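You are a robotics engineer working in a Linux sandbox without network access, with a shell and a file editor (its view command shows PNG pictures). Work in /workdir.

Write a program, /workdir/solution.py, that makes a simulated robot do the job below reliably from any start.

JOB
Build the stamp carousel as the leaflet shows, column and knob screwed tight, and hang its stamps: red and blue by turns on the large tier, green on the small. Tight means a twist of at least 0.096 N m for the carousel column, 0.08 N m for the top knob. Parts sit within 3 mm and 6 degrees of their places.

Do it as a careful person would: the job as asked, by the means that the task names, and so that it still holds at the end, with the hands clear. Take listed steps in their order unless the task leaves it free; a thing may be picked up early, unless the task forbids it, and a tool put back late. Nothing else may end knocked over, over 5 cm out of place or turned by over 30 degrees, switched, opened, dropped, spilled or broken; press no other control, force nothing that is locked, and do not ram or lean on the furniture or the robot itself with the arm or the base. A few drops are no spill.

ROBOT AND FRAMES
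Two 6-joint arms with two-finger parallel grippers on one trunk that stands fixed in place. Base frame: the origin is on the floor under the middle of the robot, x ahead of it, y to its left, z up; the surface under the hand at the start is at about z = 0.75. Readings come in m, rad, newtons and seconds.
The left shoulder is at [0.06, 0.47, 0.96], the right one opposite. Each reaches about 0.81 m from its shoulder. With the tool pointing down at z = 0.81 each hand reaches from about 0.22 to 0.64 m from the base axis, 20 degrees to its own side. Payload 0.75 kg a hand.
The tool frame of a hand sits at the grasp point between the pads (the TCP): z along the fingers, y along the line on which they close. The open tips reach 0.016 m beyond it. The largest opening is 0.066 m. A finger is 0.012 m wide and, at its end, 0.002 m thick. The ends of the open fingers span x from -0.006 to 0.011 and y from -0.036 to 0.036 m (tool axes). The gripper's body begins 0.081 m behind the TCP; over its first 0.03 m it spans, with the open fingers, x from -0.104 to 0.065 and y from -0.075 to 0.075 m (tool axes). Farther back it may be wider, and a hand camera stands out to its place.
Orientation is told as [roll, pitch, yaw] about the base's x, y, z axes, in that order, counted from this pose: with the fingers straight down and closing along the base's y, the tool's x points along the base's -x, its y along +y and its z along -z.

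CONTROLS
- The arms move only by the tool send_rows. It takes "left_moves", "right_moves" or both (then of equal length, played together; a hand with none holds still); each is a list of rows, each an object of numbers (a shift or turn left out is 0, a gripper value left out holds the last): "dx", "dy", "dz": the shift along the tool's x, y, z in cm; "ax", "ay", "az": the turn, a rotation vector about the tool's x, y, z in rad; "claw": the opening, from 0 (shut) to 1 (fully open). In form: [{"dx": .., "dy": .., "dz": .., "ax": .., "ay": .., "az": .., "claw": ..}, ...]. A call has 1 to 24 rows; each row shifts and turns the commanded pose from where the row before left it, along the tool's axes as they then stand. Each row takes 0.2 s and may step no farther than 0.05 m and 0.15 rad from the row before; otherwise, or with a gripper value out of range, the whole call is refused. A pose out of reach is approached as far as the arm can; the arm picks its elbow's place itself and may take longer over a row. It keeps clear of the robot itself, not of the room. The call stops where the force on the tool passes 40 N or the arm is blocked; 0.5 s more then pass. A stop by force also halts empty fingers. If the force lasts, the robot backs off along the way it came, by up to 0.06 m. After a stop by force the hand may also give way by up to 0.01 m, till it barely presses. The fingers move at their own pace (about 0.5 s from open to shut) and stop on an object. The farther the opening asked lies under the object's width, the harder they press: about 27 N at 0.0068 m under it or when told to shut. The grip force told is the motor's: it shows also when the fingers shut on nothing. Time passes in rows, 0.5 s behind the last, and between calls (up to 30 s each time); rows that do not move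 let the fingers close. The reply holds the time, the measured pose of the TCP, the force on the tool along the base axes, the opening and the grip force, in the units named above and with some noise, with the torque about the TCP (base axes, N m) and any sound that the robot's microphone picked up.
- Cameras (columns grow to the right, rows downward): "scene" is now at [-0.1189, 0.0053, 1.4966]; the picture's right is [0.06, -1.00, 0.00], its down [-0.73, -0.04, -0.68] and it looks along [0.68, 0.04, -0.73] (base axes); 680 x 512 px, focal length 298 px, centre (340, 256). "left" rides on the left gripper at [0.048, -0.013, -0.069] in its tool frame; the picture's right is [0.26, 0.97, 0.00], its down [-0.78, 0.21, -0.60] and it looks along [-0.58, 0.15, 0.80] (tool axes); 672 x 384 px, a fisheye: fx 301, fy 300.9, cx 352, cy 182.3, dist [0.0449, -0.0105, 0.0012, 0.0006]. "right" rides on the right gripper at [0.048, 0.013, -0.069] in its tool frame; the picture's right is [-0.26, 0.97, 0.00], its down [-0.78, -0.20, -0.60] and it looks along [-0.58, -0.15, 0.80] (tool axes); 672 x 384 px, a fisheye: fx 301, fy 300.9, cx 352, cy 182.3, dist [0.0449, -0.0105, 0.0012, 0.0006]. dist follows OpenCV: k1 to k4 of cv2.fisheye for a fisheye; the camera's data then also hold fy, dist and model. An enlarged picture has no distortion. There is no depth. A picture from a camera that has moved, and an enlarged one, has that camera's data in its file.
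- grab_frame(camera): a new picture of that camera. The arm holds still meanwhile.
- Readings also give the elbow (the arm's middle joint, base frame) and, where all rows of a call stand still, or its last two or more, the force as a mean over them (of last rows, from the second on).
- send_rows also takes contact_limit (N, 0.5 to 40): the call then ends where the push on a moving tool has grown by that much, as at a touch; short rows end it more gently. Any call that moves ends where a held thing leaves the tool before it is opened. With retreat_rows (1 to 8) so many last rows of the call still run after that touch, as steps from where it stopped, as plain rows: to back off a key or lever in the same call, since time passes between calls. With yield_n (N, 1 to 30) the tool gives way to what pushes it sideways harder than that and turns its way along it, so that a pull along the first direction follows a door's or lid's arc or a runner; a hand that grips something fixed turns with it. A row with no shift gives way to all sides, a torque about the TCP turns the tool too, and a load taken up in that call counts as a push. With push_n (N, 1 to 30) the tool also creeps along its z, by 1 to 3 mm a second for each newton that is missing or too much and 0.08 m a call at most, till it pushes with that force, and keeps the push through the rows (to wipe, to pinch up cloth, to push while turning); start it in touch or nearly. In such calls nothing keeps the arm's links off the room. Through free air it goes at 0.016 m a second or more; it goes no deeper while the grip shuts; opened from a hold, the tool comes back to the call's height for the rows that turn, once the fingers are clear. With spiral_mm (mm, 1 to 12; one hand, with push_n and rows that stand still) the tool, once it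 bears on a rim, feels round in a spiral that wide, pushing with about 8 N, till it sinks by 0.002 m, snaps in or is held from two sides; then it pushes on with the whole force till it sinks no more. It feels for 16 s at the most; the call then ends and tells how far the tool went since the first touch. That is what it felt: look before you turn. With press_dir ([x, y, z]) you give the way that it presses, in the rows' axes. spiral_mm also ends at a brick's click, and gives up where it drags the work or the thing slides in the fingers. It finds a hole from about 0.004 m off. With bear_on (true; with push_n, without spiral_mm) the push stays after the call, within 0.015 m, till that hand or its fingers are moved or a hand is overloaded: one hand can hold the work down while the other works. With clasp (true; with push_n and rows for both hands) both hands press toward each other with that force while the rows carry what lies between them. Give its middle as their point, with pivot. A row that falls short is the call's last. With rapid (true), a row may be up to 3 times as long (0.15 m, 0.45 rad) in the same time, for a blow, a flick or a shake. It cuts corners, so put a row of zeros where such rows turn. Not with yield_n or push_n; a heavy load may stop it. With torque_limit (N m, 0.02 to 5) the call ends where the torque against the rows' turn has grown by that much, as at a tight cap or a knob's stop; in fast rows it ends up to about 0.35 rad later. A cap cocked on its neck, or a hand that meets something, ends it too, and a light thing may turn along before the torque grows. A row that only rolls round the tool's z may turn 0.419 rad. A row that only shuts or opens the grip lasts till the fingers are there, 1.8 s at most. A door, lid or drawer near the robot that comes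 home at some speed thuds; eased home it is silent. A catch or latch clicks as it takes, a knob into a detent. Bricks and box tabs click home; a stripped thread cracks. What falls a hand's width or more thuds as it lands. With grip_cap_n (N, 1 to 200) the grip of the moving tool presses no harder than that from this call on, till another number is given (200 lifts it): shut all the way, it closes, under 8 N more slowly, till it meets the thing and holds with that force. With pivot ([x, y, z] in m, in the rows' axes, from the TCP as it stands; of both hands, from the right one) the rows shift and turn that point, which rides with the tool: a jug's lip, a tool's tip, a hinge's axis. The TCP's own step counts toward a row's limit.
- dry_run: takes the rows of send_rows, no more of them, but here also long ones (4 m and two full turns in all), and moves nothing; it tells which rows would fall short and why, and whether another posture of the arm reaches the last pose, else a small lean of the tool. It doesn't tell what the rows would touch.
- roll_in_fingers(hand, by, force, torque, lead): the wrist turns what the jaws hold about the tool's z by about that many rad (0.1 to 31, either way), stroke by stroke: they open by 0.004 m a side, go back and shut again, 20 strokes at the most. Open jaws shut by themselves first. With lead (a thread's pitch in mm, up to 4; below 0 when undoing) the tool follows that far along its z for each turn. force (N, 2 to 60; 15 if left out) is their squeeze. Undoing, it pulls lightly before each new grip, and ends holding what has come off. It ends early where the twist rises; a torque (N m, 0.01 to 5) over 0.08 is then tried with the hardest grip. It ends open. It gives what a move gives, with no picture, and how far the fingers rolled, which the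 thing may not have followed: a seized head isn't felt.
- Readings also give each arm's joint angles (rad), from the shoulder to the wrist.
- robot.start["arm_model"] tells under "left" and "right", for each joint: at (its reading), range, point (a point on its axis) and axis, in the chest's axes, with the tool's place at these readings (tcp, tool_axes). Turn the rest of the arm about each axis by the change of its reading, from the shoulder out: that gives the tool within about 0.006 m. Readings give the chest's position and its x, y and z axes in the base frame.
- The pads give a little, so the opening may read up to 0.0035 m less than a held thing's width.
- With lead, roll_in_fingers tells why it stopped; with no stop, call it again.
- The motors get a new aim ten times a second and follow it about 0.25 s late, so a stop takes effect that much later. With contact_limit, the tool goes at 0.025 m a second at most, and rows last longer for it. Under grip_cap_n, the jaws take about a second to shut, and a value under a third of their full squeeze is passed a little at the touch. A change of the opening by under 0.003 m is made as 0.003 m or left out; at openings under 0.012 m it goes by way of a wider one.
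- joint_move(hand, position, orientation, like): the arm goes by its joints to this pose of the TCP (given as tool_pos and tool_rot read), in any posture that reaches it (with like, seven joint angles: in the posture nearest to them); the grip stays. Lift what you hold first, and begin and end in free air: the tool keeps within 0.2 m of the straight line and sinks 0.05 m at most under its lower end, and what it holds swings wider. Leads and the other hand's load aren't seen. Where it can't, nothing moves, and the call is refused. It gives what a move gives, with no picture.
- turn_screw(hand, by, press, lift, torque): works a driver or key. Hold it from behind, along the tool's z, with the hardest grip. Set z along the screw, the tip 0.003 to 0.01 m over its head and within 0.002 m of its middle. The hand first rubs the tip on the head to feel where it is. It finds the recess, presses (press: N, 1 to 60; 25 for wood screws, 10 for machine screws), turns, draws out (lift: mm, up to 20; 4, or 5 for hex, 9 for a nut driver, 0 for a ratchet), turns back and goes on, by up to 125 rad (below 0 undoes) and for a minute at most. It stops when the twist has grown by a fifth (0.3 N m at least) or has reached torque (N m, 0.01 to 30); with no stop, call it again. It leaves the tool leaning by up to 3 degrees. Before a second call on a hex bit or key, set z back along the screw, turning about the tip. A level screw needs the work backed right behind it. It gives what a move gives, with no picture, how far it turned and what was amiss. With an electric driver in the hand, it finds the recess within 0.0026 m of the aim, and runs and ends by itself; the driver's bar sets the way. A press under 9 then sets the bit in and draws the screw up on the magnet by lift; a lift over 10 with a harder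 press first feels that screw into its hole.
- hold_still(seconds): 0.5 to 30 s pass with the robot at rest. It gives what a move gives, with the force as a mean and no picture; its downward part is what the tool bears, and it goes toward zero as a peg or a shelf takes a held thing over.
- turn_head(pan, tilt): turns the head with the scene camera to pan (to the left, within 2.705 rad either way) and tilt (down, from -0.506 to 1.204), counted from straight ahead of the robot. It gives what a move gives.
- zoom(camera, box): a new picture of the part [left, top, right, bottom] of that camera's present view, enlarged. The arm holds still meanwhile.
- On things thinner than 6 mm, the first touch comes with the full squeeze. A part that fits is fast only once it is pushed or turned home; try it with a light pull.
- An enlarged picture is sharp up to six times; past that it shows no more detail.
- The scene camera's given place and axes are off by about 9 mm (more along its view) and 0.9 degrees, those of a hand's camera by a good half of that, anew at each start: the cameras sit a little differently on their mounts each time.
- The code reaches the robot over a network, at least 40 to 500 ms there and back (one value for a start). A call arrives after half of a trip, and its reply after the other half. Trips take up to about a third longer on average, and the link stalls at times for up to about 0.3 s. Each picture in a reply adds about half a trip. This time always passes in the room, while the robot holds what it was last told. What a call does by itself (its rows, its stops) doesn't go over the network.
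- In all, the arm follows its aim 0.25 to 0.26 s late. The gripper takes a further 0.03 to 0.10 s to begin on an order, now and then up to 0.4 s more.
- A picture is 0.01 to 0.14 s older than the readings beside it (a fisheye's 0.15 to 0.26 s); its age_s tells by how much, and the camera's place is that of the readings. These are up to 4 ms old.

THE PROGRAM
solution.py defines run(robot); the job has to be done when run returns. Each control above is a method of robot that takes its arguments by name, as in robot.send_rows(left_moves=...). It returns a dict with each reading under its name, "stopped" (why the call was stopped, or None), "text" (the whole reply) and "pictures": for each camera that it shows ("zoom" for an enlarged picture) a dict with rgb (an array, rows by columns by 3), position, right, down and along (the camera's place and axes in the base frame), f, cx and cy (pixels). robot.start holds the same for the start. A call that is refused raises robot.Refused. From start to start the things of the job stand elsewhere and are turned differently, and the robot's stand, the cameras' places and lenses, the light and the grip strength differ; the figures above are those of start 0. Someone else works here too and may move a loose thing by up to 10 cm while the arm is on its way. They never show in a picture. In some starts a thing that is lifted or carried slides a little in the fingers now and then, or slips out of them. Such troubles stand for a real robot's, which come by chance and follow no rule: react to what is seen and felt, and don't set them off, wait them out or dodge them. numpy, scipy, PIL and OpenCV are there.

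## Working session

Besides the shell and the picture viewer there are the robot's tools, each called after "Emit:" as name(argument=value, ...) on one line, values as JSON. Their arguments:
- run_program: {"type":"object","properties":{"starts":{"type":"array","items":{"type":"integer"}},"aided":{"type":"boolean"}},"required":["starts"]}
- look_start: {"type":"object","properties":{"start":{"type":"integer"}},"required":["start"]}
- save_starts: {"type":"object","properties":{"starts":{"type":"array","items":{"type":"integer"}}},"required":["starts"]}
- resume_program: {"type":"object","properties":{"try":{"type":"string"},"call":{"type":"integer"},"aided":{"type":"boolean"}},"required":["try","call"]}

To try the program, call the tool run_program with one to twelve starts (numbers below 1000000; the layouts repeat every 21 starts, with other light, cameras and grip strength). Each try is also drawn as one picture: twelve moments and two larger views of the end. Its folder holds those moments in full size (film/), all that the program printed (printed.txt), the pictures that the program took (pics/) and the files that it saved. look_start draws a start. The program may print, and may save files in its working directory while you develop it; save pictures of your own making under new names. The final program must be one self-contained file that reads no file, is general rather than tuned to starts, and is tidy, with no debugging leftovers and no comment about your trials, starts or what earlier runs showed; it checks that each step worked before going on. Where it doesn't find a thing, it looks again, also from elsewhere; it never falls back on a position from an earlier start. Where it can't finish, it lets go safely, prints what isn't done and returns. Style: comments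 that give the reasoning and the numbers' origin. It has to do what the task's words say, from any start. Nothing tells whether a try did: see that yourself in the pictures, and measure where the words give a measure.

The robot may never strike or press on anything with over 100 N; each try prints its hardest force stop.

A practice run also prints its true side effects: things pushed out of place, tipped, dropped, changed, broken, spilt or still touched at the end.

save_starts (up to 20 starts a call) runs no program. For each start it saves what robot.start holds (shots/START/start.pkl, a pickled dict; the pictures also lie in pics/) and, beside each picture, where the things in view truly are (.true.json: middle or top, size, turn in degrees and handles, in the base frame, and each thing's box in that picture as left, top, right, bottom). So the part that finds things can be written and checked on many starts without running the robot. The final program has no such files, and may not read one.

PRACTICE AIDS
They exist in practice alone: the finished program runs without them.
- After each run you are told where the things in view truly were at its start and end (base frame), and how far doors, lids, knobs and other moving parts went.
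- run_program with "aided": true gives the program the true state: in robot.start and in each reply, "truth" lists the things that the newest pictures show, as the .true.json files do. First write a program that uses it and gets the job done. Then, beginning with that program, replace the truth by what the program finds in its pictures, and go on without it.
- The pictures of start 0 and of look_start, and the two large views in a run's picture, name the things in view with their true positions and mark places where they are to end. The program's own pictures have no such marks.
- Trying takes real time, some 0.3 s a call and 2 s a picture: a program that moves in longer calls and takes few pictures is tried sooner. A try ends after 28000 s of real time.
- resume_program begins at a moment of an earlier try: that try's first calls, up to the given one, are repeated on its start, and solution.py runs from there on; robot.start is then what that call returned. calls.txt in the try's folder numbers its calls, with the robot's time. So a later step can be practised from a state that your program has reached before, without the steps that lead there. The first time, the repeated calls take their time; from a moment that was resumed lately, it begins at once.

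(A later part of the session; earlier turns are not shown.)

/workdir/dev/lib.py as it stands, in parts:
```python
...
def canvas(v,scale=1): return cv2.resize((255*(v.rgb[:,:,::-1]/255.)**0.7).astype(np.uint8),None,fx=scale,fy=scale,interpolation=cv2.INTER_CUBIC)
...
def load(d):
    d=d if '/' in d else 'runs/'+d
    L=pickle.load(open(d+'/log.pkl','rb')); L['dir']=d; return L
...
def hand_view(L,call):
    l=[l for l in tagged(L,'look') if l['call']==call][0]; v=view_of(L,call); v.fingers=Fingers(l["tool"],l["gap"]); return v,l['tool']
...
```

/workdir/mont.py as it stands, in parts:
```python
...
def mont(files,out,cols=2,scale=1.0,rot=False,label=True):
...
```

```bash
cd /workdir && python3 dev/r.py 026_start16818 690 770 | grep -v "resting .* tier\|grip \[.* 8[12]\.\?[0-9 ]*\] d" | cut -c1-200; python3 dev/r.py 026_start16818 758 770 >/dev/null; cp /tmp/a.png /tmp/b.png; cat dev/lib.py
```

```text
c690 t1625 in fork, miss [-0.8  1.8  2. ]
c693 t1629 out -0.2
c693 t1629 STATE step13
c693 t1629 plan blue stamp right 1.4 lean 20
c693 t1629 fork 3 aside -1.63 cost 1.09
c701 t1670 pushed large tier by -1.63 of -1.63 with right cost 0.78
c702 t1670 fork 3 aside 0.00 cost 0.65
c705 t1679 resting blue stamp 0.84 0.86 grip [ -20.7 -257.6   55.6] d [-0.1  0.8  0.1] rot [0. 0. 0.]
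c708 t1685 gripped blue stamp gap 20.5 miss [-0.8  0.2  0. ]
c710 t1687 held blue stamp 0.81 0.93 grip [ 0.6  0.  11.2] d [-0.4  0.   0. ] rot [-1.2  0.4  0.4]
c712 t1692 held blue stamp 0.87 0.91 grip [ 0.6 -0.  10.9] d [-0.  -0.1 -0.3] rot [-0.2  0.2  0.1]
c717 t1704 in fork, miss [1.  1.3 1. ]
c720 t1708 out -0.3
c720 t1708 STATE step14
c720 t1708 plan blue stamp right 1.5 lean 30
c720 t1708 fork 5 aside -1.56 cost 0.89
c727 t1749 pushed large tier by -1.56 of -1.56 with right cost 0.74
c728 t1749 fork 5 aside 0.01 cost 0.75
c730 t1756 resting blue stamp 0.85 0.61 grip [  16.5 -409.6   43.6] d [0.1 1.1 0.1] rot [0. 0. 0.]
c734 t1763 gripped blue stamp gap 20.8 miss [-0.4 -0.3  0.7]
c736 t1765 held blue stamp 0.77 0.89 grip [1.9 0.3 9.5] d [ 0.5  0.3 -0.8] rot [-0.8 -0.6  0.5]
c737 t1773 TROUBLE Trouble('the right arm was stopped on its way')['step', 'hang', 'insert', 'carry', 'travel', 'follow']
c743 t1781 board 0.84 at [ 0.2 -0.2 -0.2]
c743 t1781 found blue stamp [ -58. -390.   -0.] 0.88 lying
c744 t1781 stack 0.81 0.46 [ 0.   1.  -0.2]
c744 t1781 STATE stock744
c744 t1781 plan blue stamp right 4.1 lean 72
c744 t1781 fork 5 aside 0.00 cost 1.01
c747 t1805 resting blue stamp 0.68 0.85 grip [ -80.  -383.1   -1. ] d [0.2 0.9 0.1] rot [-0.   0.   0.1]
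c748 t1809 TROUBLE Trouble('the right arm was stopped on its way')['step', 'hang', 'pick', 'move', 'follow']
c756 t1821 board 0.84 at [ 0.2 -0.2 -0.2]
c757 t1821 stack 0.80 0.46 [ 0.   1.  -0.2]
c757 t1821 STATE stock757
c757 t1821 plan blue stamp right 4.3 lean 90
c757 t1821 fork 5 aside 0.00 cost 1.26
c760 t1841 resting blue stamp 0.70 0.50 grip [ -79.8 -383.5   -0.9] d [ 0.2 -0.4  0.1] rot [0.  0.  0.5]
c762 t1847 gripped blue stamp gap 20.8 miss [ 0.1 -0.8 -0.4]
c764 t1849 held blue stamp SLID 0.86 0.52 grip [ 2.4 -0.1  9.9] d [ 0.6 -0.1 -1.6] rot [0.1 4.8 2.7]
c767 t1861 held blue stamp 0.00 0.00 grip [ 2.4 -0.1  9.9] d [ 0. -0.  0.] rot [ 0. -0. -0.]
c767 t1861 TROUBLE Trouble("the blue stamp isn't to be seen in the fingers")['step', 'hang', 'insert', 'find_held']
c770 t1878 held blue stamp 0.73 0.51 grip [ 2.3 -0.1 10. ] d [-0.1  0.1  0.1] rot [-0.  -0.8 -0.1]
import sys,os,pickle,glob,json,time
os.environ.setdefault('OMP_NUM_THREADS','1'); os.environ.setdefault('OPENBLAS_NUM_THREADS','1')
sys.path.insert(0,'/workdir/dev'); sys.path.insert(0,'/workdir')
_SRC="".join(open(f).read() for f in sorted(glob.glob("/workdir/src/p*.py")))+open("/workdir/src/z_dev.py").read(); open("/tmp/all.py","w").write(_SRC); exec(compile(_SRC,"/tmp/all.py","exec"))
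from ds import load_run
from mont import mont
np.set_printoptions(precision=2,suppress=True,linewidth=220)
def canvas(v,scale=1): return cv2.resize((255*(v.rgb[:,:,::-1]/255.)**0.7).astype(np.uint8),None,fx=scale,fy=scale,interpolation=cv2.INTER_CUBIC)
def paint(im,v,shape,T,scale=1,col=(255,0,255),spacing=3,text=None):
    P,uv,_=v.trace(shape,T,spacing); uv=uv[v.sees(P)]
    for p in (uv+.5)*scale-.5: cv2.circle(im,(int(round(p[0])),int(round(p[1]))),int(scale>1),col,-1)
    if text and len(uv): cv2.putText(im,text,(int(uv[:,0].max()*scale),int(uv[:,1].min()*scale)+8),0,0.4,col)
    return im
def crop(v,shape,T,size=400,pad=15,col=(255,0,255),text=None):
    P,uv,_=v.trace(shape,T,3); ok=v.sees(P); c=(uv.min(0)+uv.max(0))/2; w=(uv.max(0)-uv.min(0)).max()+2*pad; s=size/w
    M=np.array([[s,0,size/2-s*c[0]],[0,s,size/2-s*c[1]]]); im=cv2.warpAffine(canvas(v),M,(size,size),flags=cv2.INTER_CUBIC)
    for p in uv[ok]@M[:,:2].T+M[:,2]: cv2.circle(im,(int(round(p[0])),int(round(p[1]))),1 if size>300 else 0,col,-1)
    if text: cv2.putText(im,text,(3,14),0,0.45,(0,255,255))
    return im
def load(d):
    d=d if '/' in d else 'runs/'+d
    L=pickle.load(open(d+'/log.pkl','rb')); L['dir']=d; return L
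def tagged(L,tag): return [l for l in L['log'] if l['tag']==tag]
def shown(L,idx,out='/tmp/a.png',cols=4,scale=1): mont([cv2.imdecode(L['shown'][i],1) for i in idx],out,cols,scale)
def picfiles(L):
    f=sorted([f for f in glob.glob(L['dir']+'/pics/*.png') if not os.path.basename(f).startswith('000_')],key=lambda f:int(os.path.basename(f).split('_')[0]))
    return f[len(f)-tagged(L,'call')[-1]['pic']:]
def hand_view(L,call):
    l=[l for l in tagged(L,'look') if l['call']==call][0]; v=view_of(L,call); v.fingers=Fingers(l["tool"],l["gap"]); return v,l['tool']
def view_of(L,call,camera=None):
    """the View of the picture taken by that call (1-based), with the camera pose that the program used"""
    c=[l for l in L['log'] if l['tag']=='call' and l['call']==call][0]; p=dict(list(c['reply']['pictures'].values())[0]); p['rgb']=cv2.imread(picfiles(L)[c['pic']-1])[:,:,::-1].copy()
    return View(p,camera if camera is not None else [l for l in tagged(L,'look') if l['call']==call][0]['camera'])
import copy
def job_at(L,label=None):
    class R: pass
    S=[s for s in tagged(L,'state') if label in (None,s['label'])]
    return restore(R(),copy.deepcopy(dict(start=L['start'],state=S[0 if label is None else -1]['state'])),Job)
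```

```bash
cd /workdir && cat src/p4_vision.py src/p6_arm.py
```

```text
# --------------------------------------------------------------------------------------
# Vision. Nothing is told by brightness alone, for the light varies: a shape's outline is
# laid on the picture's edges, first by trying many poses, then by least squares.
# --------------------------------------------------------------------------------------
OPPONENT = np.array([[0.33, 0.34, 0.33], [1, -1, 0], [0.5, 0.5, -1]], np.float32)
FAINT = 0.025           # an edge's step in log brightness per pixel that counts half
# A fit's score is the share of the outline in sight that meets edges; weakest is that share among
# the pieces that run one way, for the way in which it is least. Seen is the share of the outline that
# is in sight, and length the number of its points.
Fit = namedtuple("Fit", "pose score weakest seen length information")
# Where a part is, the score is 0.6 to 0.95; where it isn't, under 0.4. The best that a search of
# the whole table finds by chance has an evidence of up to 0.66.
SEEN, SURE = 0.48, 0.69


def told_camera(picture):
    """The camera's pose as the robot tells it, in the base frame."""
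    axes = np.array([picture["right"], picture["down"], picture["along"]]).T
    return pose(Rotation.from_matrix(axes).as_matrix(), picture["position"])


class View:
    """A picture and the pose of its camera (x right, y down, z along)."""

    def __init__(self, picture, camera):
        self.camera, self.rgb = camera, np.asarray(picture["rgb"])
        self.focal = np.array([picture["f"], picture.get("fy", picture["f"])])
        self.centre = np.array([picture["cx"], picture["cy"]]) - 0.5
        self.bend = picture["dist"] if picture.get("model") == "fisheye" else None
        self.size = np.array(self.rgb.shape[1::-1])
        self.covered = np.zeros(self.rgb.shape[:2], np.uint8)
        self.fingers = self.screens = Rods([])  # known things that hide what is behind them
        self._tones, self._grain = {}, {}

    @property
    def eye(self):
        return self.camera[:3, 3]

    def pixels(self, points):
        local = (points - self.eye) @ self.camera[:3, :3]
        if self.bend is None:
            scale = 1 / np.maximum(local[..., 2], 1e-3)
        else:
            out = np.hypot(local[..., 0], local[..., 1]) + 1e-12
            angle = np.arctan2(out, local[..., 2])
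            scale = angle * np.polyval([*self.bend[::-1], 1], angle ** 2) / out
        return local[..., :2] * scale[..., None] * self.focal + self.centre

    def pixel_size(self, point):
        return norm(point - self.eye) / self.focal[0]

    def _cells(self, pixels):
        cells = np.clip(pixels + 0.5, 0, self.size - 1).astype(int)
        return cells[..., 1], cells[..., 0]

    def frames(self, pixels):
        """Whether these pixels lie in the picture and not on something that covers it."""
        inside = ((pixels > 3) & (pixels < self.size - 4)).all(-1)
        return inside & (self.covered[self._cells(pixels)] == 0)

    def hidden(self, points):
        return (self.fingers.hides(points, self.eye, 0.4 * MM)
                | self.screens.hides(points, self.eye, 0.4 * MM))

    def sees(self, points):
        return self.frames(self.pixels(points)) & ~self.hidden(points)

    def colour(self, points):
        """Red against green and yellow against blue where these points appear."""
        return self.tones(2)[self._cells(self.pixels(points))][..., 1:]

    def cover(self, bodies, margin):
        """Leaves out what convex bodies, each given by its corners, fill in the picture."""
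        mask = np.zeros_like(self.covered)
        for corners in np.clip(self.pixels(bodies), -20000, 20000).round().astype(np.int32):
            cv2.fillConvexPoly(mask, cv2.convexHull(corners), 1)
        self.covered |= cv2.dilate(mask, np.ones((2 * margin + 1,) * 2))

    def discount(self, shape, T):
        """Leaves out the edges of a known thing, so that they can't pass for another's."""
        mask = np.zeros_like(self.covered)
        mask[self._cells(self.trace(shape, T, 1)[1])] = 1
        self.covered |= cv2.dilate(mask, np.ones((5, 5)))

    def tones(self, scale):
        """Log brightness, red against green and yellow against blue, blurred to a scale."""
        if scale not in self._tones:
            sharp = np.log(self.rgb.astype(np.float32) + 40) @ OPPONENT.T
            self._tones[scale] = cv2.GaussianBlur(sharp, (0, 0), 0.9 * scale)
        return self._tones[scale]

    def support(self, pixels, normals, scale):
        """From 0 to 1: how clearly an edge with that normal passes through each pixel."""
        if scale not in self._grain:
            gx, gy = (cv2.Sobel(self.tones(scale), -1, *way) * scale / 8 for way in ((1, 0), (0, 1)))
            xx, yy, xy = (gx * gx).sum(2), (gy * gy).sum(2), (gx * gy).sum(2)
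            total = xx + yy + FAINT ** 2
            self._grain[scale] = (xx - yy) / total, 2 * xy / total
        cells = self._cells(pixels)
        straight, slant = (part[cells] for part in self._grain[scale])
        nx, ny = normals.T
        return np.maximum(straight * (nx * nx - ny * ny) + slant * 2 * nx * ny, 0)

    def edges(self, pixels, normals, scale, reach):
        """All edges within reach along each normal: their offsets and their weights."""
        offsets = np.arange(-reach - 1, reach + 1.01, 0.5) * scale
        profile = 0
        for aside in np.array([-1.5, 0, 1.5]) * scale:
            grid = (pixels + aside * normals[:, ::-1] * [1, -1])[:, None]
            grid = (grid + offsets[:, None] * normals[:, None]).astype(np.float32)
            profile = profile + cv2.remap(self.tones(scale), grid, None, cv2.INTER_CUBIC,
                                          borderMode=cv2.BORDER_REPLICATE) / 3
        slope = norm(profile[:, 2:] - profile[:, :-2])
        before, here, after = slope[:, :-2], slope[:, 1:-1], slope[:, 2:]
        peak = np.where((here > before) & (here >= after), here, 0)
        between = 0.25 * scale * (before - after) / np.minimum(before - 2 * here + after, -1e-9)
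        return offsets[2:-2] + between * (peak > 0), peak ** 2 / (peak ** 2 + FAINT ** 2)

    def trace(self, shape, T, spacing):
        """The outline of a shape at T: its points, their pixels and its normals there."""
        step = spacing * self.pixel_size(apply(T, shape.height / 2 * EZ))
        edges = carry(T, shape.outline(apply(inv(T), self.eye), step))
        pixels = self.pixels(edges[:, :3])
        ways = unit(self.pixels(edges[:, :3] + 1e-5 * edges[:, 3:]) - pixels)
        return edges[:, :3], pixels, ways[:, ::-1] * [1, -1]


def scan(shape, T, view, twists, grain, pivot=None, evenly=False):
    """The edge support of a shape at each of many twists away from T, which are about grain
    apart. The outline is worked out once, so the twists have to be moderate. Evenly, short ends
    count as much as long sides."""
    scale = 2 ** int(np.clip(np.round(np.log2(0.6 * grain / view.pixel_size(T[:3, 3]))), 0, 3))
    points, _, normals = view.trace(shape, T, 3 * scale)
    chosen = np.flatnonzero(~view.hidden(points))
    chosen = chosen[::len(chosen) // 200 + 1]
    points, normals = points[chosen], normals[chosen]
    if twists[:, 3:].any():
        pivot = T[:3, 3] if pivot is None else pivot
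        points = (points - pivot) @ turn(-twists[:, 3:]) + pivot
    pixels = view.pixels(points + twists[:, None, :3])
    weights = 1 / ((normals @ normals.T) ** 4).sum(1) if evenly else np.ones(len(normals))
    seen = view.frames(pixels) * weights
    # What is out of sight neither helps nor harms, as long as half is in sight.
    enough = np.maximum(seen.sum(1), weights.sum() / 2 + 1e-6)
    return (view.support(pixels, normals, scale) * seen).sum(1) / enough


def peaks(scores, places, apart, count):
    """The indices of the best scores whose places differ by more than apart."""
    scores, found = scores.copy(), []
    while len(found) < count and scores.max() > 0:
        found.append(scores.argmax())
        scores[norm(places - places[found[-1]]) <= apart] = 0
    return found


def align(shape, T, views, freedom, slack, pivot=None):
    """Fits a shape's pose to the edges in the views, starting within slack (m) of the truth.
    Every point may take any edge near it, and the tolerance shrinks step by step, so that
    clutter and shadows drop out."""
    pivot = apply(T, shape.height / 2 * EZ) if pivot is None else pivot
    x = np.zeros(freedom.shape[1])
    for share in (1, 0.4, 0.15, 0):
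        twist = freedom @ x
        now = moved(T, twist, pivot)
        slopes, offsets, weights, reaches, ways, whole, length = [], [], [], [], [], [], 0
        for view in views:
            reach = max(share * slack / view.pixel_size(now[:3, 3]), 2.0)
            scale = 2 ** int(np.clip(np.ceil(np.log2(reach / 8)), 0, 3))
            points, pixels, normals = view.trace(shape, now, 3 * scale)
            seen = np.flatnonzero(view.sees(points))
            every, length = len(seen) // 700 + 1, length + len(seen)
            seen = seen[::every]
            whole.append(len(points) / every)
            if len(seen):
                points, pixels, normals = points[seen], pixels[seen], normals[seen]
                nudged = view.pixels(points[:, None] + 1e-5 * np.eye(3)) - pixels[:, None]
                pull = (nudged * normals[:, None]).sum(-1) / 1e-5
                slopes.append(np.c_[pull, np.cross(points - pivot - twist[:3], pull)] @ freedom)
                offset, weight = view.edges(pixels, normals, scale, 8)
                offsets.append(offset)
                weights.append(weight * (np.abs(offset) < reach + 1))
                reaches.append(np.full(len(seen), reach))
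                ways.append(normals)
        if not slopes:
            return Fit(T, 0.0, 0.0, 0.0, 0, None)
        slopes, offsets, weights, reaches = map(np.concatenate, (slopes, offsets, weights, reaches))
        rows, change = np.arange(len(slopes)), np.zeros_like(x)
        for narrowing in np.geomspace(0.7, 0.2, 7):
            width = np.maximum(narrowing * reaches, 0.6)
            miss = offsets - (slopes @ change)[:, None]
            trust = weights / (1 + (miss / width[:, None]) ** 2) ** 2
            best = trust.argmax(1)
            # Neighbouring points err alike, so four of them count as one measurement.
            weighted = slopes.T * trust[rows, best] / (4 * width ** 2)
            information = weighted @ slopes + np.eye(len(x))
            change = np.linalg.solve(information, weighted @ offsets[rows, best] - x)
        x = x + change
    met = (weights / (1 + (miss / 1.2) ** 4)).max(1)
    facing = np.array([np.vstack(ways) @ heading(k * np.pi / 12)[:2] for k in range(12)]) ** 4
    weakest = (facing @ met / (facing.sum(1) + 1)).min()
    return Fit(moved(T, freedom @ x, pivot), met.mean(), weakest, len(met) / max(whole), length,
               information)


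def grid(*axes):
    """All twists that combine one entry of each axis; an axis is (twist, step, steps a side)."""
    twists = np.zeros((1, 6))
    for way, step, count in axes:
        ticks = np.arange(-count, count + 1)[:, None] * step * np.asarray(way)
        twists = (twists[:, None] + ticks).reshape(-1, 6)
    return twists


SHIFT_X, SHIFT_Y, SHIFT_Z, TURN_X, TURN_Y, TURN_Z = np.eye(6)


def locate(shape, T, view, freedom, pivot):
    """Fits a shape that may be anywhere within 2.5 deviations of each freedom."""
    arms = view.trace(shape, T, 6)[0] - pivot
    spans = np.array([norm(way[:3] + np.cross(way[3:], arms)).max() for way in freedom.T])
    grain = 1.5 * MM
    while np.prod(2 * (2.5 * spans // grain) + 1) > 5000:
        grain *= 1.15
    counts = (2.5 * spans // grain).astype(int)
    twists = grid(*zip(freedom.T, grain / spans, counts))
    support = scan(shape, T, view, twists, grain, pivot)
    starts = twists[peaks(support, twists @ np.linalg.pinv(freedom).T * spans, 2 * grain, 4)]
    return max((align(shape, moved(T, twist, pivot), [view], freedom, 1.3 * grain, pivot + twist[:3])
                for twist in [np.zeros(6), *starts]), key=merit)


def merit(fit):
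    """A fit's score, cut down where less than 70 % of the outline was in sight."""
    return fit.score * min(1.0, fit.seen / 0.7)


def gain(fit):
    """How much more of the picture's edges a fit explains than chance would. Seen end-on, a stamp is
    a mere circle, which its head alone matches with a good score but little gain."""
    return (fit.score - 0.35) * fit.length


def evidence(fit):
    """How far a find in clutter is believed. Straight edges pass for the sides of a rod or a tube
    but not for its ends, so the worst met way counts half."""
    return (fit.score + fit.weakest) / 2 * min(1.0, fit.seen / 0.55)


# --------------------------------------------------------------------------------------
# Moving an arm. The joints are soft, so a command a few mm beyond a touch presses with a few
# newtons, and the readings tell whether the hand got there.
# --------------------------------------------------------------------------------------
OPEN = 0.066
FAST, SLOW = 0.032, 0.008       # m a row, in free air and near things
# Friction holds each joint within a band round its command (rad; the shoulder's is per metre of
# reach), and shoulder and elbow sag by an angle for each metre of lever (rad/m).
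FRICTION = np.array([2.3, 27, 7.5, 3.7, 4, 3]) * 1e-3
SAG = np.array([0, 53, 27, 0, 0, 0]) * 1e-3


class Trouble(Exception):
    """A step that can't be done as things stand."""


class Rethink(Trouble):
    """A step has to be planned anew, but it is known where everything is."""


# The hand behind the fingers, as boxes in the tool frame: rail, housing and two cameras.
HAND_BOXES = np.array([((-26, -76, -115), (26, 76, -81)), ((-30, -40, -160), (30, 40, -115)),
                       ((-112, -24, -155), (-45, 24, -93)), ((26, -32, -115), (68, 32, -64))]) * MM
HAND = np.vstack([box_points(low, high, 17 * MM) for low, high in HAND_BOXES])
FINGER_SLICES = np.array([np.interp(-np.array([16, 10, 3, -5, -13, -21, -33, -45, -57, -69]) * MM,
                                    -FINGER[:, 0], column) for column in FINGER.T]).T


def finger_points(gap):
    corners = finger_corners(gap, FINGER_SLICES)
    return np.linspace(corners, np.roll(corners, 1, axis=2), 3, endpoint=False).reshape(-1, 3)


class Arm:
    def __init__(self, robot, name):
        self.robot, self.name = robot, name
        self.side = 1 if name == "left" else -1
        self.chain = Chain(robot.start["arm_model"][name], np.array(robot.start["chest position"]))
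        self.take(robot.start)
        self.lens = robot.start["pictures"][name]
        mount = inv(self.chain.tool(self.q)) @ told_camera(self.lens)
        self.model = ArmModel(self.chain, np.eye(4), mount)
        self.aim = self.q                       # the angles that the rows so far add up to
        self.calibrated = False

    def take(self, reply):
        self.reply = reply
        axes = Rotation.from_euler("xyz", reply[self.name + "_tool_rot"]).as_matrix() @ TOOL_DOWN
        self.q = self.chain.angles(pose(axes, reply[self.name + "_tool_pos"]))
        self.gap = reply[self.name + "_finger_gap"]

    @property
    def tool(self):
        return self.model.tool(self.q)

    def body(self):
        """Forearm and hand as a few cylinders, for what they hide from the scene camera."""
        elbow, wrist, _ = self.model.joints(self.q)
        hand = Rods(np.array([(0, 0, 16, 0, 0, -20, 20), (0, 0, -20, 0, 0, -170, 42),
                              (0, -76, -98, 0, 76, -98, 30), (-112, 0, -125, -30, 0, -125, 36),
                              (30, 0, -90, 68, 0, -90, 38)]) * MM)
        return Rods.join([hand.at(self.tool), Rods([*elbow, *wrist, 0.04])])

    def levers(self, q):
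        """How far the arm's weight acts from shoulder and elbow; 1 for the other joints."""
        elbow, wrist, tcp = (self.chain.links(q)[1] - self.chain.shoulder) @ heading(q[0])
        hand = 0.6 * wrist + 0.4 * tcp
        return np.array([1, 0.35 * elbow + 0.65 * hand, hand - elbow, 1, 1, 1])

    def friction(self, q):
        reach = norm((self.chain.links(q)[1][1] - self.chain.shoulder)[:2])
        return FRICTION * [1, reach + 0.05, 1, 1, 1, 1]

    def borne(self, q):
        """The command that holds the arm at these angles against its weight."""
        return q - SAG * self.levers(q)

    def anchor(self, T):
        """Goes by the joints to a pose in the base frame, which also makes the command known."""
        rpy = Rotation.from_matrix(T[:3, :3] @ TOOL_DOWN).as_euler("xyz")
        self.take(self.robot.joint_move(hand=self.name, position=T[:3, 3].tolist(),
                                        orientation=rpy.tolist(),
                                        like=list(self.reply[self.name + "_joint angles"])))
        self.aim = self.chain.angles(T)

    def rows(self, aims):
        rows = []
        for aim in aims:
            step = twist_between(self.chain.tool(self.aim), self.chain.tool(aim))
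            parts = int(max(norm(step[:3]) / 0.046, norm(step[3:]) / 0.14)) + 1
            poses = self.chain.tool(np.linspace(self.aim, aim, parts + 1))
            for D in inv(poses[:-1]) @ poses[1:]:
                values = np.r_[100 * D[:3, 3], rotvec(D[:3, :3])].tolist()
                rows.append(dict(zip(("dx", "dy", "dz", "ax", "ay", "az"), values)))
            self.aim = aim
        return rows

    def send(self, rows, **options):
        for first in range(0, len(rows), 24):
            moves = {self.name + "_moves": rows[first:first + 24]}
            self.take(self.robot.send_rows(**moves, **options))
            note("sent", arm=self.name, aim=self.aim, q=self.q)  # dev
            if self.reply["stopped"] or "out of reach" in self.reply["text"]:
                self.aim = self.borne(self.q)
                return False
        return True

    def timed(self, path, pace):
        """A path of angles as one goal a row, so that the hand goes at that pace."""
        poses = self.chain.tool(path)
        steps = np.maximum(norm(np.diff(poses[:, :3, 3], axis=0)) / pace,
                           norm(np.diff(poses[:, :3, :3], axis=0).reshape(-1, 9)) / (5 * pace))
        clock = np.r_[0, np.cumsum(steps + 1e-6)]
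        ticks = np.linspace(0, clock[-1], int(clock[-1]) + 2)[1:]
        return np.array([np.interp(ticks, clock, angle) for angle in path.T]).T

    def follow(self, *legs, gap=None, keep_pushing=False):
        """Goes along legs of (path, pace). The command leads each moving joint by its friction,
        rests at each corner, and at last falls back so that the joints don't creep on."""
        aims = []
        for path, pace in legs:
            goals = self.timed(path, pace)
            speeds = np.diff(np.vstack([path[:1], goals]), axis=0)
            lead = self.friction(goals[-1]) * np.tanh(speeds / 1e-3)
            aims += [self.borne(goal) + ahead for goal, ahead in zip(goals, lead)]
            aims.append(aims[-1])
        rows = self.rows(aims + [aims[-1]] + [self.borne(path[-1])] * (not keep_pushing))
        if gap is not None:
            rows[0]["claw"] = gap / OPEN
        if not self.send(rows):
            raise Trouble(f"the {self.name} arm was stopped on its way")
        return self.reply

    def line(self, start, end):
        """The angles along a straight move."""
        twist = twist_between(start, end)
        shares = np.linspace(0, 1, int(max(norm(twist[:3]) / 0.008, norm(twist[3:]) / 0.05)) + 2)
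        return self.model.angles(np.array([moved(start, share * twist) for share in shares]))

    def move(self, *poses, pace=SLOW, gap=None):
        """Straight moves through these poses."""
        paths = [self.line(a, b) for a, b in zip((self.tool, *poses), poses)]
        if min(self.model.ease(path).min() for path in paths) < -0.05:
            raise Trouble(f"the {self.name} arm doesn't reach")
        self.follow(*[(path, pace) for path in paths], gap=gap)

    def miss(self, T):
        """From the fingertips to where they would be at T."""
        return apply(T, ArmModel.TIPS) - apply(self.tool, ArmModel.TIPS)

    def trim(self):
        """After a move through free air. Rows only add to the command, so small errors mount up;
        where the arm came to rest tells what the command is, but for a millimetre of friction."""
        self.aim = self.aim + 0.5 * (self.borne(self.q) - self.aim)

    def settle(self, T, aside=1.0 * MM, upright=1.5 * MM):
        """In free air: moves again till the fingertips are that close to T, for the joints come
        unstuck in jumps of a millimetre or so."""
        for _ in range(6):
            miss = self.miss(T)
            note("settle", arm=self.name, miss=miss, n=_)  # dev
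            self.trim()
            if norm(miss[:2]) < aside and abs(miss[2]) < upright:
                break
            self.move(T)

    def grip(self, gap, force=200):
        """Opens the fingers to gap, or with 0 shuts them, no harder than force."""
        self.send([{"claw": gap / OPEN}] + [{"dx": 0.0}] * 2, grip_cap_n=force)

    def look(self):
        reply = self.robot.grab_frame(camera=self.name)
        picture, = reply["pictures"].values()
        self.q = self.chain.angles(told_camera(picture) @ inv(self.model.told_mount))
        view = View(picture, self.model.camera(self.q))
        note("look", arm=self.name, camera=view.camera, tool=self.tool, q=self.q, gap=self.gap)  # dev
        return view

    def mask_fingers(self, view, tool):
        corners = finger_corners(self.gap, FINGER_SLICES)
        slabs = np.concatenate([corners[:, :-1], corners[:, 1:]], axis=2).reshape(-1, 8, 3)
        view.covered[:] = 0
        view.cover(apply(tool, slabs), 2)
```

```bash
cd /workdir && cat src/p7_bench.py
```

```text
# --------------------------------------------------------------------------------------
# The workplace: where the board and the parts are, and how an arm gets past them.
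# --------------------------------------------------------------------------------------
PLATFORM = np.array([(-0.5, -0.7, 0.6), (0.18, 0.7, 0.833)])    # the robot's deck, base frame
PEGS = Rods(np.array([(110, y, 0, 110, y, 12, 3.5) for y in (250, 313)]) * MM)     # on the board
# Kept clear of: the leaflet, which leans back behind the rail, and the things further back.
BACKDROP = np.array([[(175, -260, -12), (900, 260, 70)], [(188, -260, 70), (900, 260, 150)],
                     [(203, -260, 150), (900, 260, 330)], [(190, -900, -12), (900, -260, 45)],
                     [(290, -900, -12), (900, 900, 450)]]) * MM
# The room that the finished carousel takes as it spins.
CAROUSEL = Rods(np.array([(0, 0, 0, 0, 0, 91, 88), (0, 0, 91, 0, 0, 160, 62),
                          (0, 0, 160, 0, 0, 190, 15)]) * MM)
LOOSE = spread(np.eye(3) * 0.015, np.eye(3) * 0.04)
SPECK = np.array([0.3 * MM] * 3 + [0.7e-3] * 3)     # no fit to the board is truly better than this


class Part:
    def __init__(self, kind, T, score=1.0):
        self.kind, self.pose, self.score = kind, T, score
        # While it is held: the grip, and its pose in the tool frame as gripped and as last seen.
        self.grip = self.grasp = self.hold = None
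        self.stamps = {}                        # on a tier, what hangs in which fork
        self.slack = kind.shape in (COLUMN, KNOB)       # whether it has yet to be screwed tight

    @property
    def middle(self):
        return apply(self.pose, self.kind.middle)

    @property
    def upright(self):
        return self.pose[2, 2] > 0.9

    @property
    def solid(self):
        return self.kind.shape.solid.at(self.pose)


class Spot(Part):
    """A part as imagined somewhere, at a time when the carousel is finished."""


class Bench:
    def __init__(self, robot):
        self.robot = robot
        self.arms = [Arm(robot, "left"), Arm(robot, "right")]
        self.loose, self.stack = [], []         # the parts that lie about, and those on the base
        self.base = np.eye(4)                   # the robot's base frame in the world
        self.stand = np.eye(4)                  # the pose of the carousel's base
        self.unseen = -1                        # the height up to which unknown things may stand
        self.lens = robot.start["pictures"]["scene"]

    @property
    def fitted(self):
        return self.stack + [stamp for part in self.stack for stamp in part.stamps.values()]

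    # ---- the scene camera

    def scene(self, points=None):
        """A view from the scene camera; given points, enlarged to the box round them."""
        if points is None:
            reply = self.robot.grab_frame(camera="scene")
        else:
            whole = View(self.lens, self.base @ told_camera(self.lens))
            pixels = whole.pixels(points)
            half = np.clip(np.ptp(pixels, axis=0) / 2, 40, whole.size / 2)
            middle = np.clip((pixels.min(0) + pixels.max(0)) / 2, half, whole.size - half)
            reply = self.robot.zoom(camera="scene", box=np.r_[middle - half, middle + half].tolist())
        picture, = reply["pictures"].values()
        view = View(picture, self.base @ told_camera(picture))
        note("look", arm="scene", camera=view.camera)  # dev
        return view

    def mask_deck(self, view, margin):
        deck = box_points(PLATFORM[0] * [0, 1, 0] + [0, 0, 0.82], PLATFORM[1] + margin * EX, 2)
        view.cover(apply(self.base, deck)[None], 1)

    def overview(self, margin):
        """Three enlarged pictures that cover the searched squares and a standing column."""
        views = [self.scene(box_points((-0.18, y - 0.19, -0.012), (0.19, y + 0.19, top), 1))
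                 for y, top in ((0.28, 0.1), (-0.04, 0.07), (-0.37, 0.06))]
        for view in views:
            self.mask_deck(view, margin)
        return views

    def find_board(self):
        """Takes the board's frame for the world's."""
        self.base = np.eye(4)
        view = self.scene()
        self.mask_deck(view, 0.02)
        guess = pose(t=(0.42, 0.05, 0.762))     # the table's 0.75 and the board's thickness
        twists = grid((SHIFT_X, 0.008, 24), (SHIFT_Y, 0.008, 40), (TURN_Z, 0.04, 6))
        support = np.concatenate([scan(BOARD, guess, view, some, 0.008)
                                  for some in np.array_split(twists, 12)])
        fit = max((align(BOARD, moved(guess, twists[k]), [view], LOOSE, 0.02)
                   for k in peaks(support, twists[:, :2], 0.03, 5)), key=merit)
        self.rebase(fit.pose)
        fit = align(BOARD, np.eye(4), self.overview(0.02), LOOSE, 0.008)
        note("board", score=fit.score, base=inv(fit.pose) @ self.base)  # dev
        if fit.score < 0.7:
            raise Trouble("the board with the base isn't to be seen")
        self.rebase(fit.pose)

    def follow_board(self, views):
        """The board is loose. If it has been shifted, the world frame goes with it."""
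        flat = spread([0.015 * EX, 0.015 * EY], [0.03 * EZ])
        still = align(BOARD, np.eye(4), views, flat, 3 * MM)
        rough = locate(BOARD, np.eye(4), views[1], flat, np.zeros(3))
        fit = align(BOARD, rough.pose, views, flat, 8 * MM)
        fit = fit if fit.score > still.score + 0.05 else still
        note("say", text=f"board {fit.score:.2f} at {(twist_between(np.eye(4), fit.pose) * 1e3).round(1)[[0, 1, 5]]}")  # dev
        if fit.score > 0.6 and norm(apply(fit.pose, BOARD_BOX) - BOARD_BOX).max() > 3 * MM:
            self.rebase(fit.pose)
            for view in views:
                view.camera = inv(fit.pose) @ view.camera

    def rebase(self, board):
        self.base = inv(board) @ self.base
        for arm in self.arms:
            arm.model.base, arm.model.sightings = self.base, []

    # ---- keeping clear

    def obstacles(self, *but):
        stands = [(*arm.chain.shoulder[:2], 0.8, *arm.chain.shoulder[:2], 1.0, 0.075)
                  for arm in self.arms]
        parts = [part.solid for part in self.loose + self.fitted if part not in but]
        if any(isinstance(part, Spot) for part in but):
            parts.append(CAROUSEL.at(self.stand))
        return Rods.join([BASE.solid.at(self.stand), PEGS, Rods(stands).at(self.base)] + parts)

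    def room(self, points, obstacles):
        """How far each point is from the things that stand up from the board and the table."""
        gaps = [box_distance(points, box) for box in (RAIL, *BACKDROP)]
        gaps.append(points[..., 2] - self.unseen)
        gaps.append(box_distance(apply(inv(self.base), points), PLATFORM))
        gaps.append(obstacles.near(points, 0.06).distance(points))
        return np.min(gaps, axis=0)

    @staticmethod
    def height(points):
        """How far each point is from the board and the table."""
        return np.minimum(box_distance(points, BOARD_BOX), points[..., 2] - BOARD_BOX[0, 2])

    def clearance(self, arm, q, gap, obstacles, load=Rods([])):
        """For each set of angles, the least room round the arm and its load (tool frame). Over the
        board and the table, whose height is well known, 2 mm count as much as 10 mm elsewhere."""
        tools, joints = arm.model.tool(q), arm.model.joints(q)
        own = np.vstack([HAND, finger_points(gap), *load.corners(6), *load.spines(4)])
        links = np.hstack([np.linspace(joints[:, 0], joints[:, 1], 8, axis=1),
                           apply(tools, np.array([(0, 0, -0.17)]))])
        # A thin rod would pass between these points, so its own are tried against the solids.
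        thin = Rods(obstacles.rows[(obstacles.radius < 5 * MM) & (obstacles.length > 0.05)])
        rod = np.vstack([*thin.spines(12), thin.rows[:, 3:6] + 10 * MM * thin.axis])
        least = []
        for T, link in zip(tools, links):
            points, local = apply(T, own), apply(inv(T), rod)
            body = np.r_[box_distance(local[:, None], HAND_BOXES.swapaxes(0, 1)).ravel(),
                         load.distance(local), 1]
            least.append(min(self.room(points, obstacles).min(), 5 * self.height(points).min(),
                             self.room(link, obstacles).min() - 0.035, body.min() - 2 * MM))
        return np.array(least)

    def travel(self, arm, goal, obstacles, gap=None, load=Rods([]), margin=0.012):
        """To a pose in free air: up, across and down; the way across may bow to either side. A
        load goes as low as there is room, so that it has not far to fall if it slips out. An
        empty hand stays over the height of a stamp, in case one has been moved."""
        start = arm.tool
        width = arm.gap if gap is None else max(gap, arm.gap)

        def room(path):
            return self.clearance(arm, path, width, obstacles, load).min()

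        ends = [room(arm.model.angles(T)[None]) for T in (start, goal)]
        aside = unit(np.cross(goal[:3, 3] - start[:3, 3], EZ))
        lowest = max(min(start[2, 3], goal[2, 3]), -1 if len(load.rows) else STAMP.height + 0.025)
        # The sizes of the hand and the parts are taken generously, so in the end no room will do.
        for wanted, tightest in ((margin, margin), (margin / 3, margin / 3), (margin / 3, -MM)):
            for level in lowest + np.arange(0, 0.3, 0.02):
                up, down = (self.way_up(arm, T, level, room, min(end, tightest) - 2 * MM)
                            for T, end in zip((start, goal), ends))
                if not (up and down):
                    break
                first, last = up[-1][-1], down[-1][-1]
                middle = (first + last) / 2
                share = np.linspace(0, 1, int(np.abs(last - first).max() / 0.025) + 6)[:, None]
                for bow in (0, 0.05, -0.05, 0.11, -0.11):
                    bulge = arm.model.angles(shifted(arm.model.tool(middle), bow * aside)) - middle
                    across = first + share * (last - first) + 4 * share * (1 - share) * bulge
                    if arm.model.ease(across).min() > min(0, arm.model.ease(first)) - 0.01 and (
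                            room(across) > np.clip(room(across[[0, -1]]) - MM, 0, wanted - 2 * MM)):
                        legs = [*up, across, *[leg[::-1] for leg in down[::-1]]]
                        legs = [leg for leg in legs if np.ptp(leg, axis=0).max() > 1e-6] or [across]
                        arm.follow(*[(leg, FAST) for leg in legs], gap=gap)
                        return arm.trim()
        raise Trouble(f"the {arm.name} arm finds no way")

    def way_up(self, arm, T, level, room, least):
        """Legs of angles from T up to a level, with the least room asked for. From under a tier, the
        first leg leads out to one side or back. Where the arm's reach ends, the shoulder alone lifts
        the hand, at a lever of about 0.65 m."""
        out = unit((T - self.stand)[:3, 3] * [1, 1, 0])
        along, back = np.cross(EZ, out), -T[:3, 2]
        for by in (0 * out, 0.015 * out, 0.035 * out, 0.07 * back, 0.07 * out,
                   0.03 * along, -0.03 * along):
            side = shifted(T, by)
            away = arm.line(T, side)
            if by.any() and arm.model.ease(away).min() <= 0:
                continue
            rise = self.reached(arm, arm.line(side, shifted(side, max(level - side[2, 3], 0) * EZ)))
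            legs = [away, rise]
            lacking = level - arm.model.tool(rise[-1])[2, 3]
            if lacking > 0.01:
                legs.append(np.linspace(rise[-1], rise[-1] - [0, lacking / 0.65, 0, 0, 0, 0], 12))
            if room(np.vstack(legs)) >= least:
                return legs
        return []

    @staticmethod
    def reached(arm, path):
        """As much of a path of angles as the arm can be steered along."""
        return path[np.minimum.accumulate(np.r_[True, arm.model.ease(path[1:]) > 0])]

    def withdraw(self, arm):
        """Draws the open hand straight away from what it has held, till it has room."""
        start, obstacles = arm.tool, self.obstacles()
        x, _, z = start[:3, :3].T
        best = -np.inf, None
        for way in (EZ, -z, unit(EZ - z), unit(x * [1, 1, 0]), unit(-x * [1, 1, 0])):
            path = self.reached(arm, arm.line(start, shifted(start, 0.14 * way)))
            rooms = self.clearance(arm, path, arm.gap, obstacles)
            last = np.minimum(rooms, 0.014).argmax()
            worth = min(rooms[last], 0.014) + 5 * (rooms[:last + 1].min() - rooms[0]) - 1e-4 * last
            best = max(best, (worth, path[:last + 1]), key=lambda found: found[0])
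        if len(best[1]) > 1:
            arm.follow((best[1], 2 * SLOW))

    @staticmethod
    def parking(arm):
        """Beside the arm's own shoulder, out of the scene camera's way (base frame)."""
        return pose(tool_axes(arm.side * 0.5, 0), arm.chain.shoulder + (0.17, arm.side * 0.17, 0.12))

    def park(self, arm):
        self.travel(arm, self.base @ self.parking(arm), self.obstacles(), margin=0.025)

    # ---- calibrating an arm

    def viewpoints(self, arm, count):
        """Poses well clear of everything from which the hand camera sees the mat between the
        fingers, as unlike one another in their joint angles as can be."""
        shoulder = apply(self.base, arm.chain.shoulder)
        places = [np.array([x, arm.side * y, z]) for x in (-0.13, -0.06, 0.01)
                  for y in (-0.06, 0.03, 0.12, 0.21, 0.3) for z in (0.15, 0.21, 0.27)]
        poses = np.array([pose(tool_axes(bearing(place - shoulder) + yaw, lean), place)
                          for place in places for yaw in (-1.3, -0.65, 0, 0.65, 1.3)
                          for lean in (-0.15, 0.2, 0.55)])
        q = arm.model.angles(poses)
        q = q[arm.model.ease(q) > 0.12]
        view = View(arm.lens, arm.model.mount())
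        arm.mask_fingers(view, np.eye(4))
        mat = box_points((-0.075, -0.075, 0), (0.075, 0.075, 0), 0.03)
        q = q[view.frames(view.pixels(apply(inv(arm.model.tool(q)), mat))).mean(1) > 0.7]
        q = q[self.clearance(arm, q, OPEN, self.obstacles()) > 0.05]
        chosen = [arm.model.tool(q)[:, 2, 3].argmax()]
        while len(chosen) < count:
            chosen.append(norm((q[:, None] - q[chosen]) * [2, 2, 2, 1, 1, 1]).min(1).argmax())
        return q[chosen]

    @staticmethod
    def sight_fingers(arm, view):
        """Measures where the fingertips are before the hand camera."""
        fingers = finger_shape(arm.gap)
        freedom = spread(np.eye(3) * 6 * MM)
        twists = grid(*[(way, 2 * MM, 6) for way in (SHIFT_X, SHIFT_Y, SHIFT_Z)])
        support = scan(fingers, arm.tool, view, twists, 2 * MM)
        fit = max((align(fingers, moved(arm.tool, twists[k]), [view], freedom, 2 * MM)
                   for k in peaks(support, twists, 4 * MM, 4)), key=merit)
        show("fingers", view, fingers, fit)  # dev
        if fit.score > 0.6:
            arm.model.tips_seen.append(apply(inv(view.camera) @ fit.pose, ArmModel.TIPS))
        return fit.pose

    def sight_board(self, arm):
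        """Measures the hand camera's pose by the board's edges and refits the arm's model."""
        view = arm.look()
        arm.mask_fingers(view, self.sight_fingers(arm, view))
        starts = [np.zeros(6)]
        if len(arm.model.sightings) < 4:        # until then it may be off by 7 degrees
            twists = grid(*[(way, 0.016, 8) for way in (TURN_X, TURN_Y, TURN_Z)])
            support = scan(BOARD, np.eye(4), view, twists, 0.016 * norm(view.eye), view.eye)
            starts += list(twists[peaks(support, twists, 0.035, 4)])
        fit = max((align(BOARD, moved(np.eye(4), twist, view.eye), [view], LOOSE,
                         0.05 * norm(view.eye), view.eye) for twist in starts),
                  key=lambda fit: fit.score * np.sqrt(fit.seen))
        show("board", view, BOARD, fit)  # dev
        if fit.score > 0.6 and arm.model.tips_seen:
            doubt = LOOSE @ inv(fit.information) @ LOOSE.T + np.diag(SPECK ** 2)
            arm.model.sightings.append((arm.q, inv(fit.pose) @ view.camera,
                                        inv(np.linalg.cholesky(doubt))))
            return arm.model.fit()
        return np.zeros(0)

    def calibrate(self, arm):
        agreeing = 0
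        for q in self.viewpoints(arm, 16):
            if self.clearance(arm, q[None], OPEN, self.obstacles())[0] > 0.03:
                self.travel(arm, arm.model.tool(q), self.obstacles(), margin=0.04)
                misses = self.sight_board(arm)
                agreeing = max(agreeing, (misses < 2.5).sum())
                note("calibration", arm=arm.name, misses=misses, errors=arm.model.errors)  # dev
            if agreeing >= 9:
                arm.calibrated = True
                return
        raise Trouble(f"the {arm.name} hand camera doesn't make out the board")
```

```bash
cd /workdir && cat > /tmp/q.py <<'E'
exec(open('/workdir/dev/lib.py').read())
L=load('026_start16818')
for l in L['log']:
    if l['tag']=='call' and (l['reply'].get('stopped') or 'out of reach' in l['reply'].get('text','')):
        print(l['call'],l['name'],l['reply'].get('stopped'),[x for x in l['reply']['text'].split('\n') if not x.startswith(('t:','left_','right_','chest','head pan'))], l['reply']['right_force'])
ims=[]
for c in (747,764,767,796,859):
    v,T=hand_view(L,c); print(c,T[:3,3]*1e3,T[:3,2],v.eye*1e3); ims.append(canvas(v))
for c in (861,862,863,864,865,866,867,868):
    l=[l for l in L['log'] if l['tag']=='call' and l['call']==c][0]; print(c,l['name'],l['reply'].get('right_tool_pos'),l['reply'].get('right_finger_gap'))
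v,T=hand_view(L,898); ims.append(canvas(v))
mont(ims,'/tmp/a.png',2,1)
E
python3 /tmp/q.py; grep -n "def hides" -A22 src/p1_geometry.py src/p2_shapes.py
```

```text
737 send_rows stopped in row 5 (right hand): the held thing left the tool; the commanded pose is now the measured one ["right joints allow a turn about the tool's z of: [5.061, -1.047]", 'stopped in row 5 (right hand): the held thing left the tool; the commanded pose is now the measured one'] [-0.7, -0.6, -0.5]
748 send_rows None ["right hand out of reach, approached as far as the arm can: row 6 (row 6: the arm would meet the robot's body; short by 0.006 m and 0.0 rad)", "right joints allow a turn about the tool's z of: [0.349, 0.0]"] [0.1, 1.0, 1.4]
860 send_rows stopped in row 23 (right hand): the held thing left the tool; the commanded pose is now the measured one ["right joints allow a turn about the tool's z of: [4.538, -1.396]", 'stopped in row 23 (right hand): the held thing left the tool; the commanded pose is now the measured one'] [-1.8, -1.9, 2.2]
747 [ -86.41 -382.78   43.44] [ 0.33 -0.1  -0.94] [ -72.3  -396.77  116.05]
764 [ -81.48 -380.8    30.17] [ 0.04 -0.01 -1.  ] [ -46.17 -400.34   93.72]
767 [ -39.95 -100.8    91.33] [-0.54  0.84  0.  ] [ -14.12 -157.97   49.72]
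796 [ -41.25 -100.53   90.52] [-0.54  0.84 -0.  ] [ -15.78 -158.06   49.18]
859 [  28.81 -249.07   41.76] [-0.04 -0.   -1.  ] [  -9.9  -239.48  105.61]
861 send_rows [0.2328, -0.6404, 1.0605] 0.0
862 send_rows [0.2332, -0.6399, 1.0605] 0.0
863 joint_move [0.2298, -0.6391, 1.0719] 0.0
864 joint_move [0.2298, -0.6391, 1.0722] 0.0
865 zoom None None
866 zoom None None
867 zoom None None
868 zoom None None
src/p1_geometry.py:180:    def hides(self, points, eye, margin):
src/p1_geometry.py-181-        """Whether the line from each point to the eye meets a cylinder grown by margin."""
src/p1_geometry.py-182-        z, across = self._split(points)
src/p1_geometry.py-183-        eye_z, eye_across = self._split(eye)
src/p1_geometry.py-184-        dz, step = eye_z - z + 1e-12, eye_across - across
src/p1_geometry.py-185-        a, b = (-margin - z) / dz, (self.length + margin - z) / dz
src/p1_geometry.py-186-        first, last = np.maximum(np.minimum(a, b), 0), np.minimum(np.maximum(a, b), 1)
src/p1_geometry.py-187-        nearest = np.clip(-(across * step).sum(-1) / ((step ** 2).sum(-1) + 1e-12), first, last)
src/p1_geometry.py-188-        miss = norm(across + nearest[..., None] * step)
src/p1_geometry.py-189-        return ((first < last) & (miss < self.radius + margin)).any(-1)
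--
src/p2_shapes.py:185:    def hides(self, points, eye, margin):
src/p2_shapes.py-186-        points, eye = apply(self.inward, points), apply(self.inward, eye)
src/p2_shapes.py-187-        share = (self.LEVELS - eye[2]) / (points[:, 2:] - eye[2] + 1e-12)
src/p2_shapes.py-188-        x, y = (eye[k] + share * (points[:, k, None] - eye[k]) for k in (0, 1))
src/p2_shapes.py-189-        y = np.abs(y) - self.gap / 2
src/p2_shapes.py-190-        x0, x1, y0, y1 = self.sections
src/p2_shapes.py-191-        return ((share > 0) & (share < 1) & (x > x0 - margin) & (x < x1 + margin)
src/p2_shapes.py-192-                & (y > y0 - margin) & (y < y1 + margin)).any(1)
```

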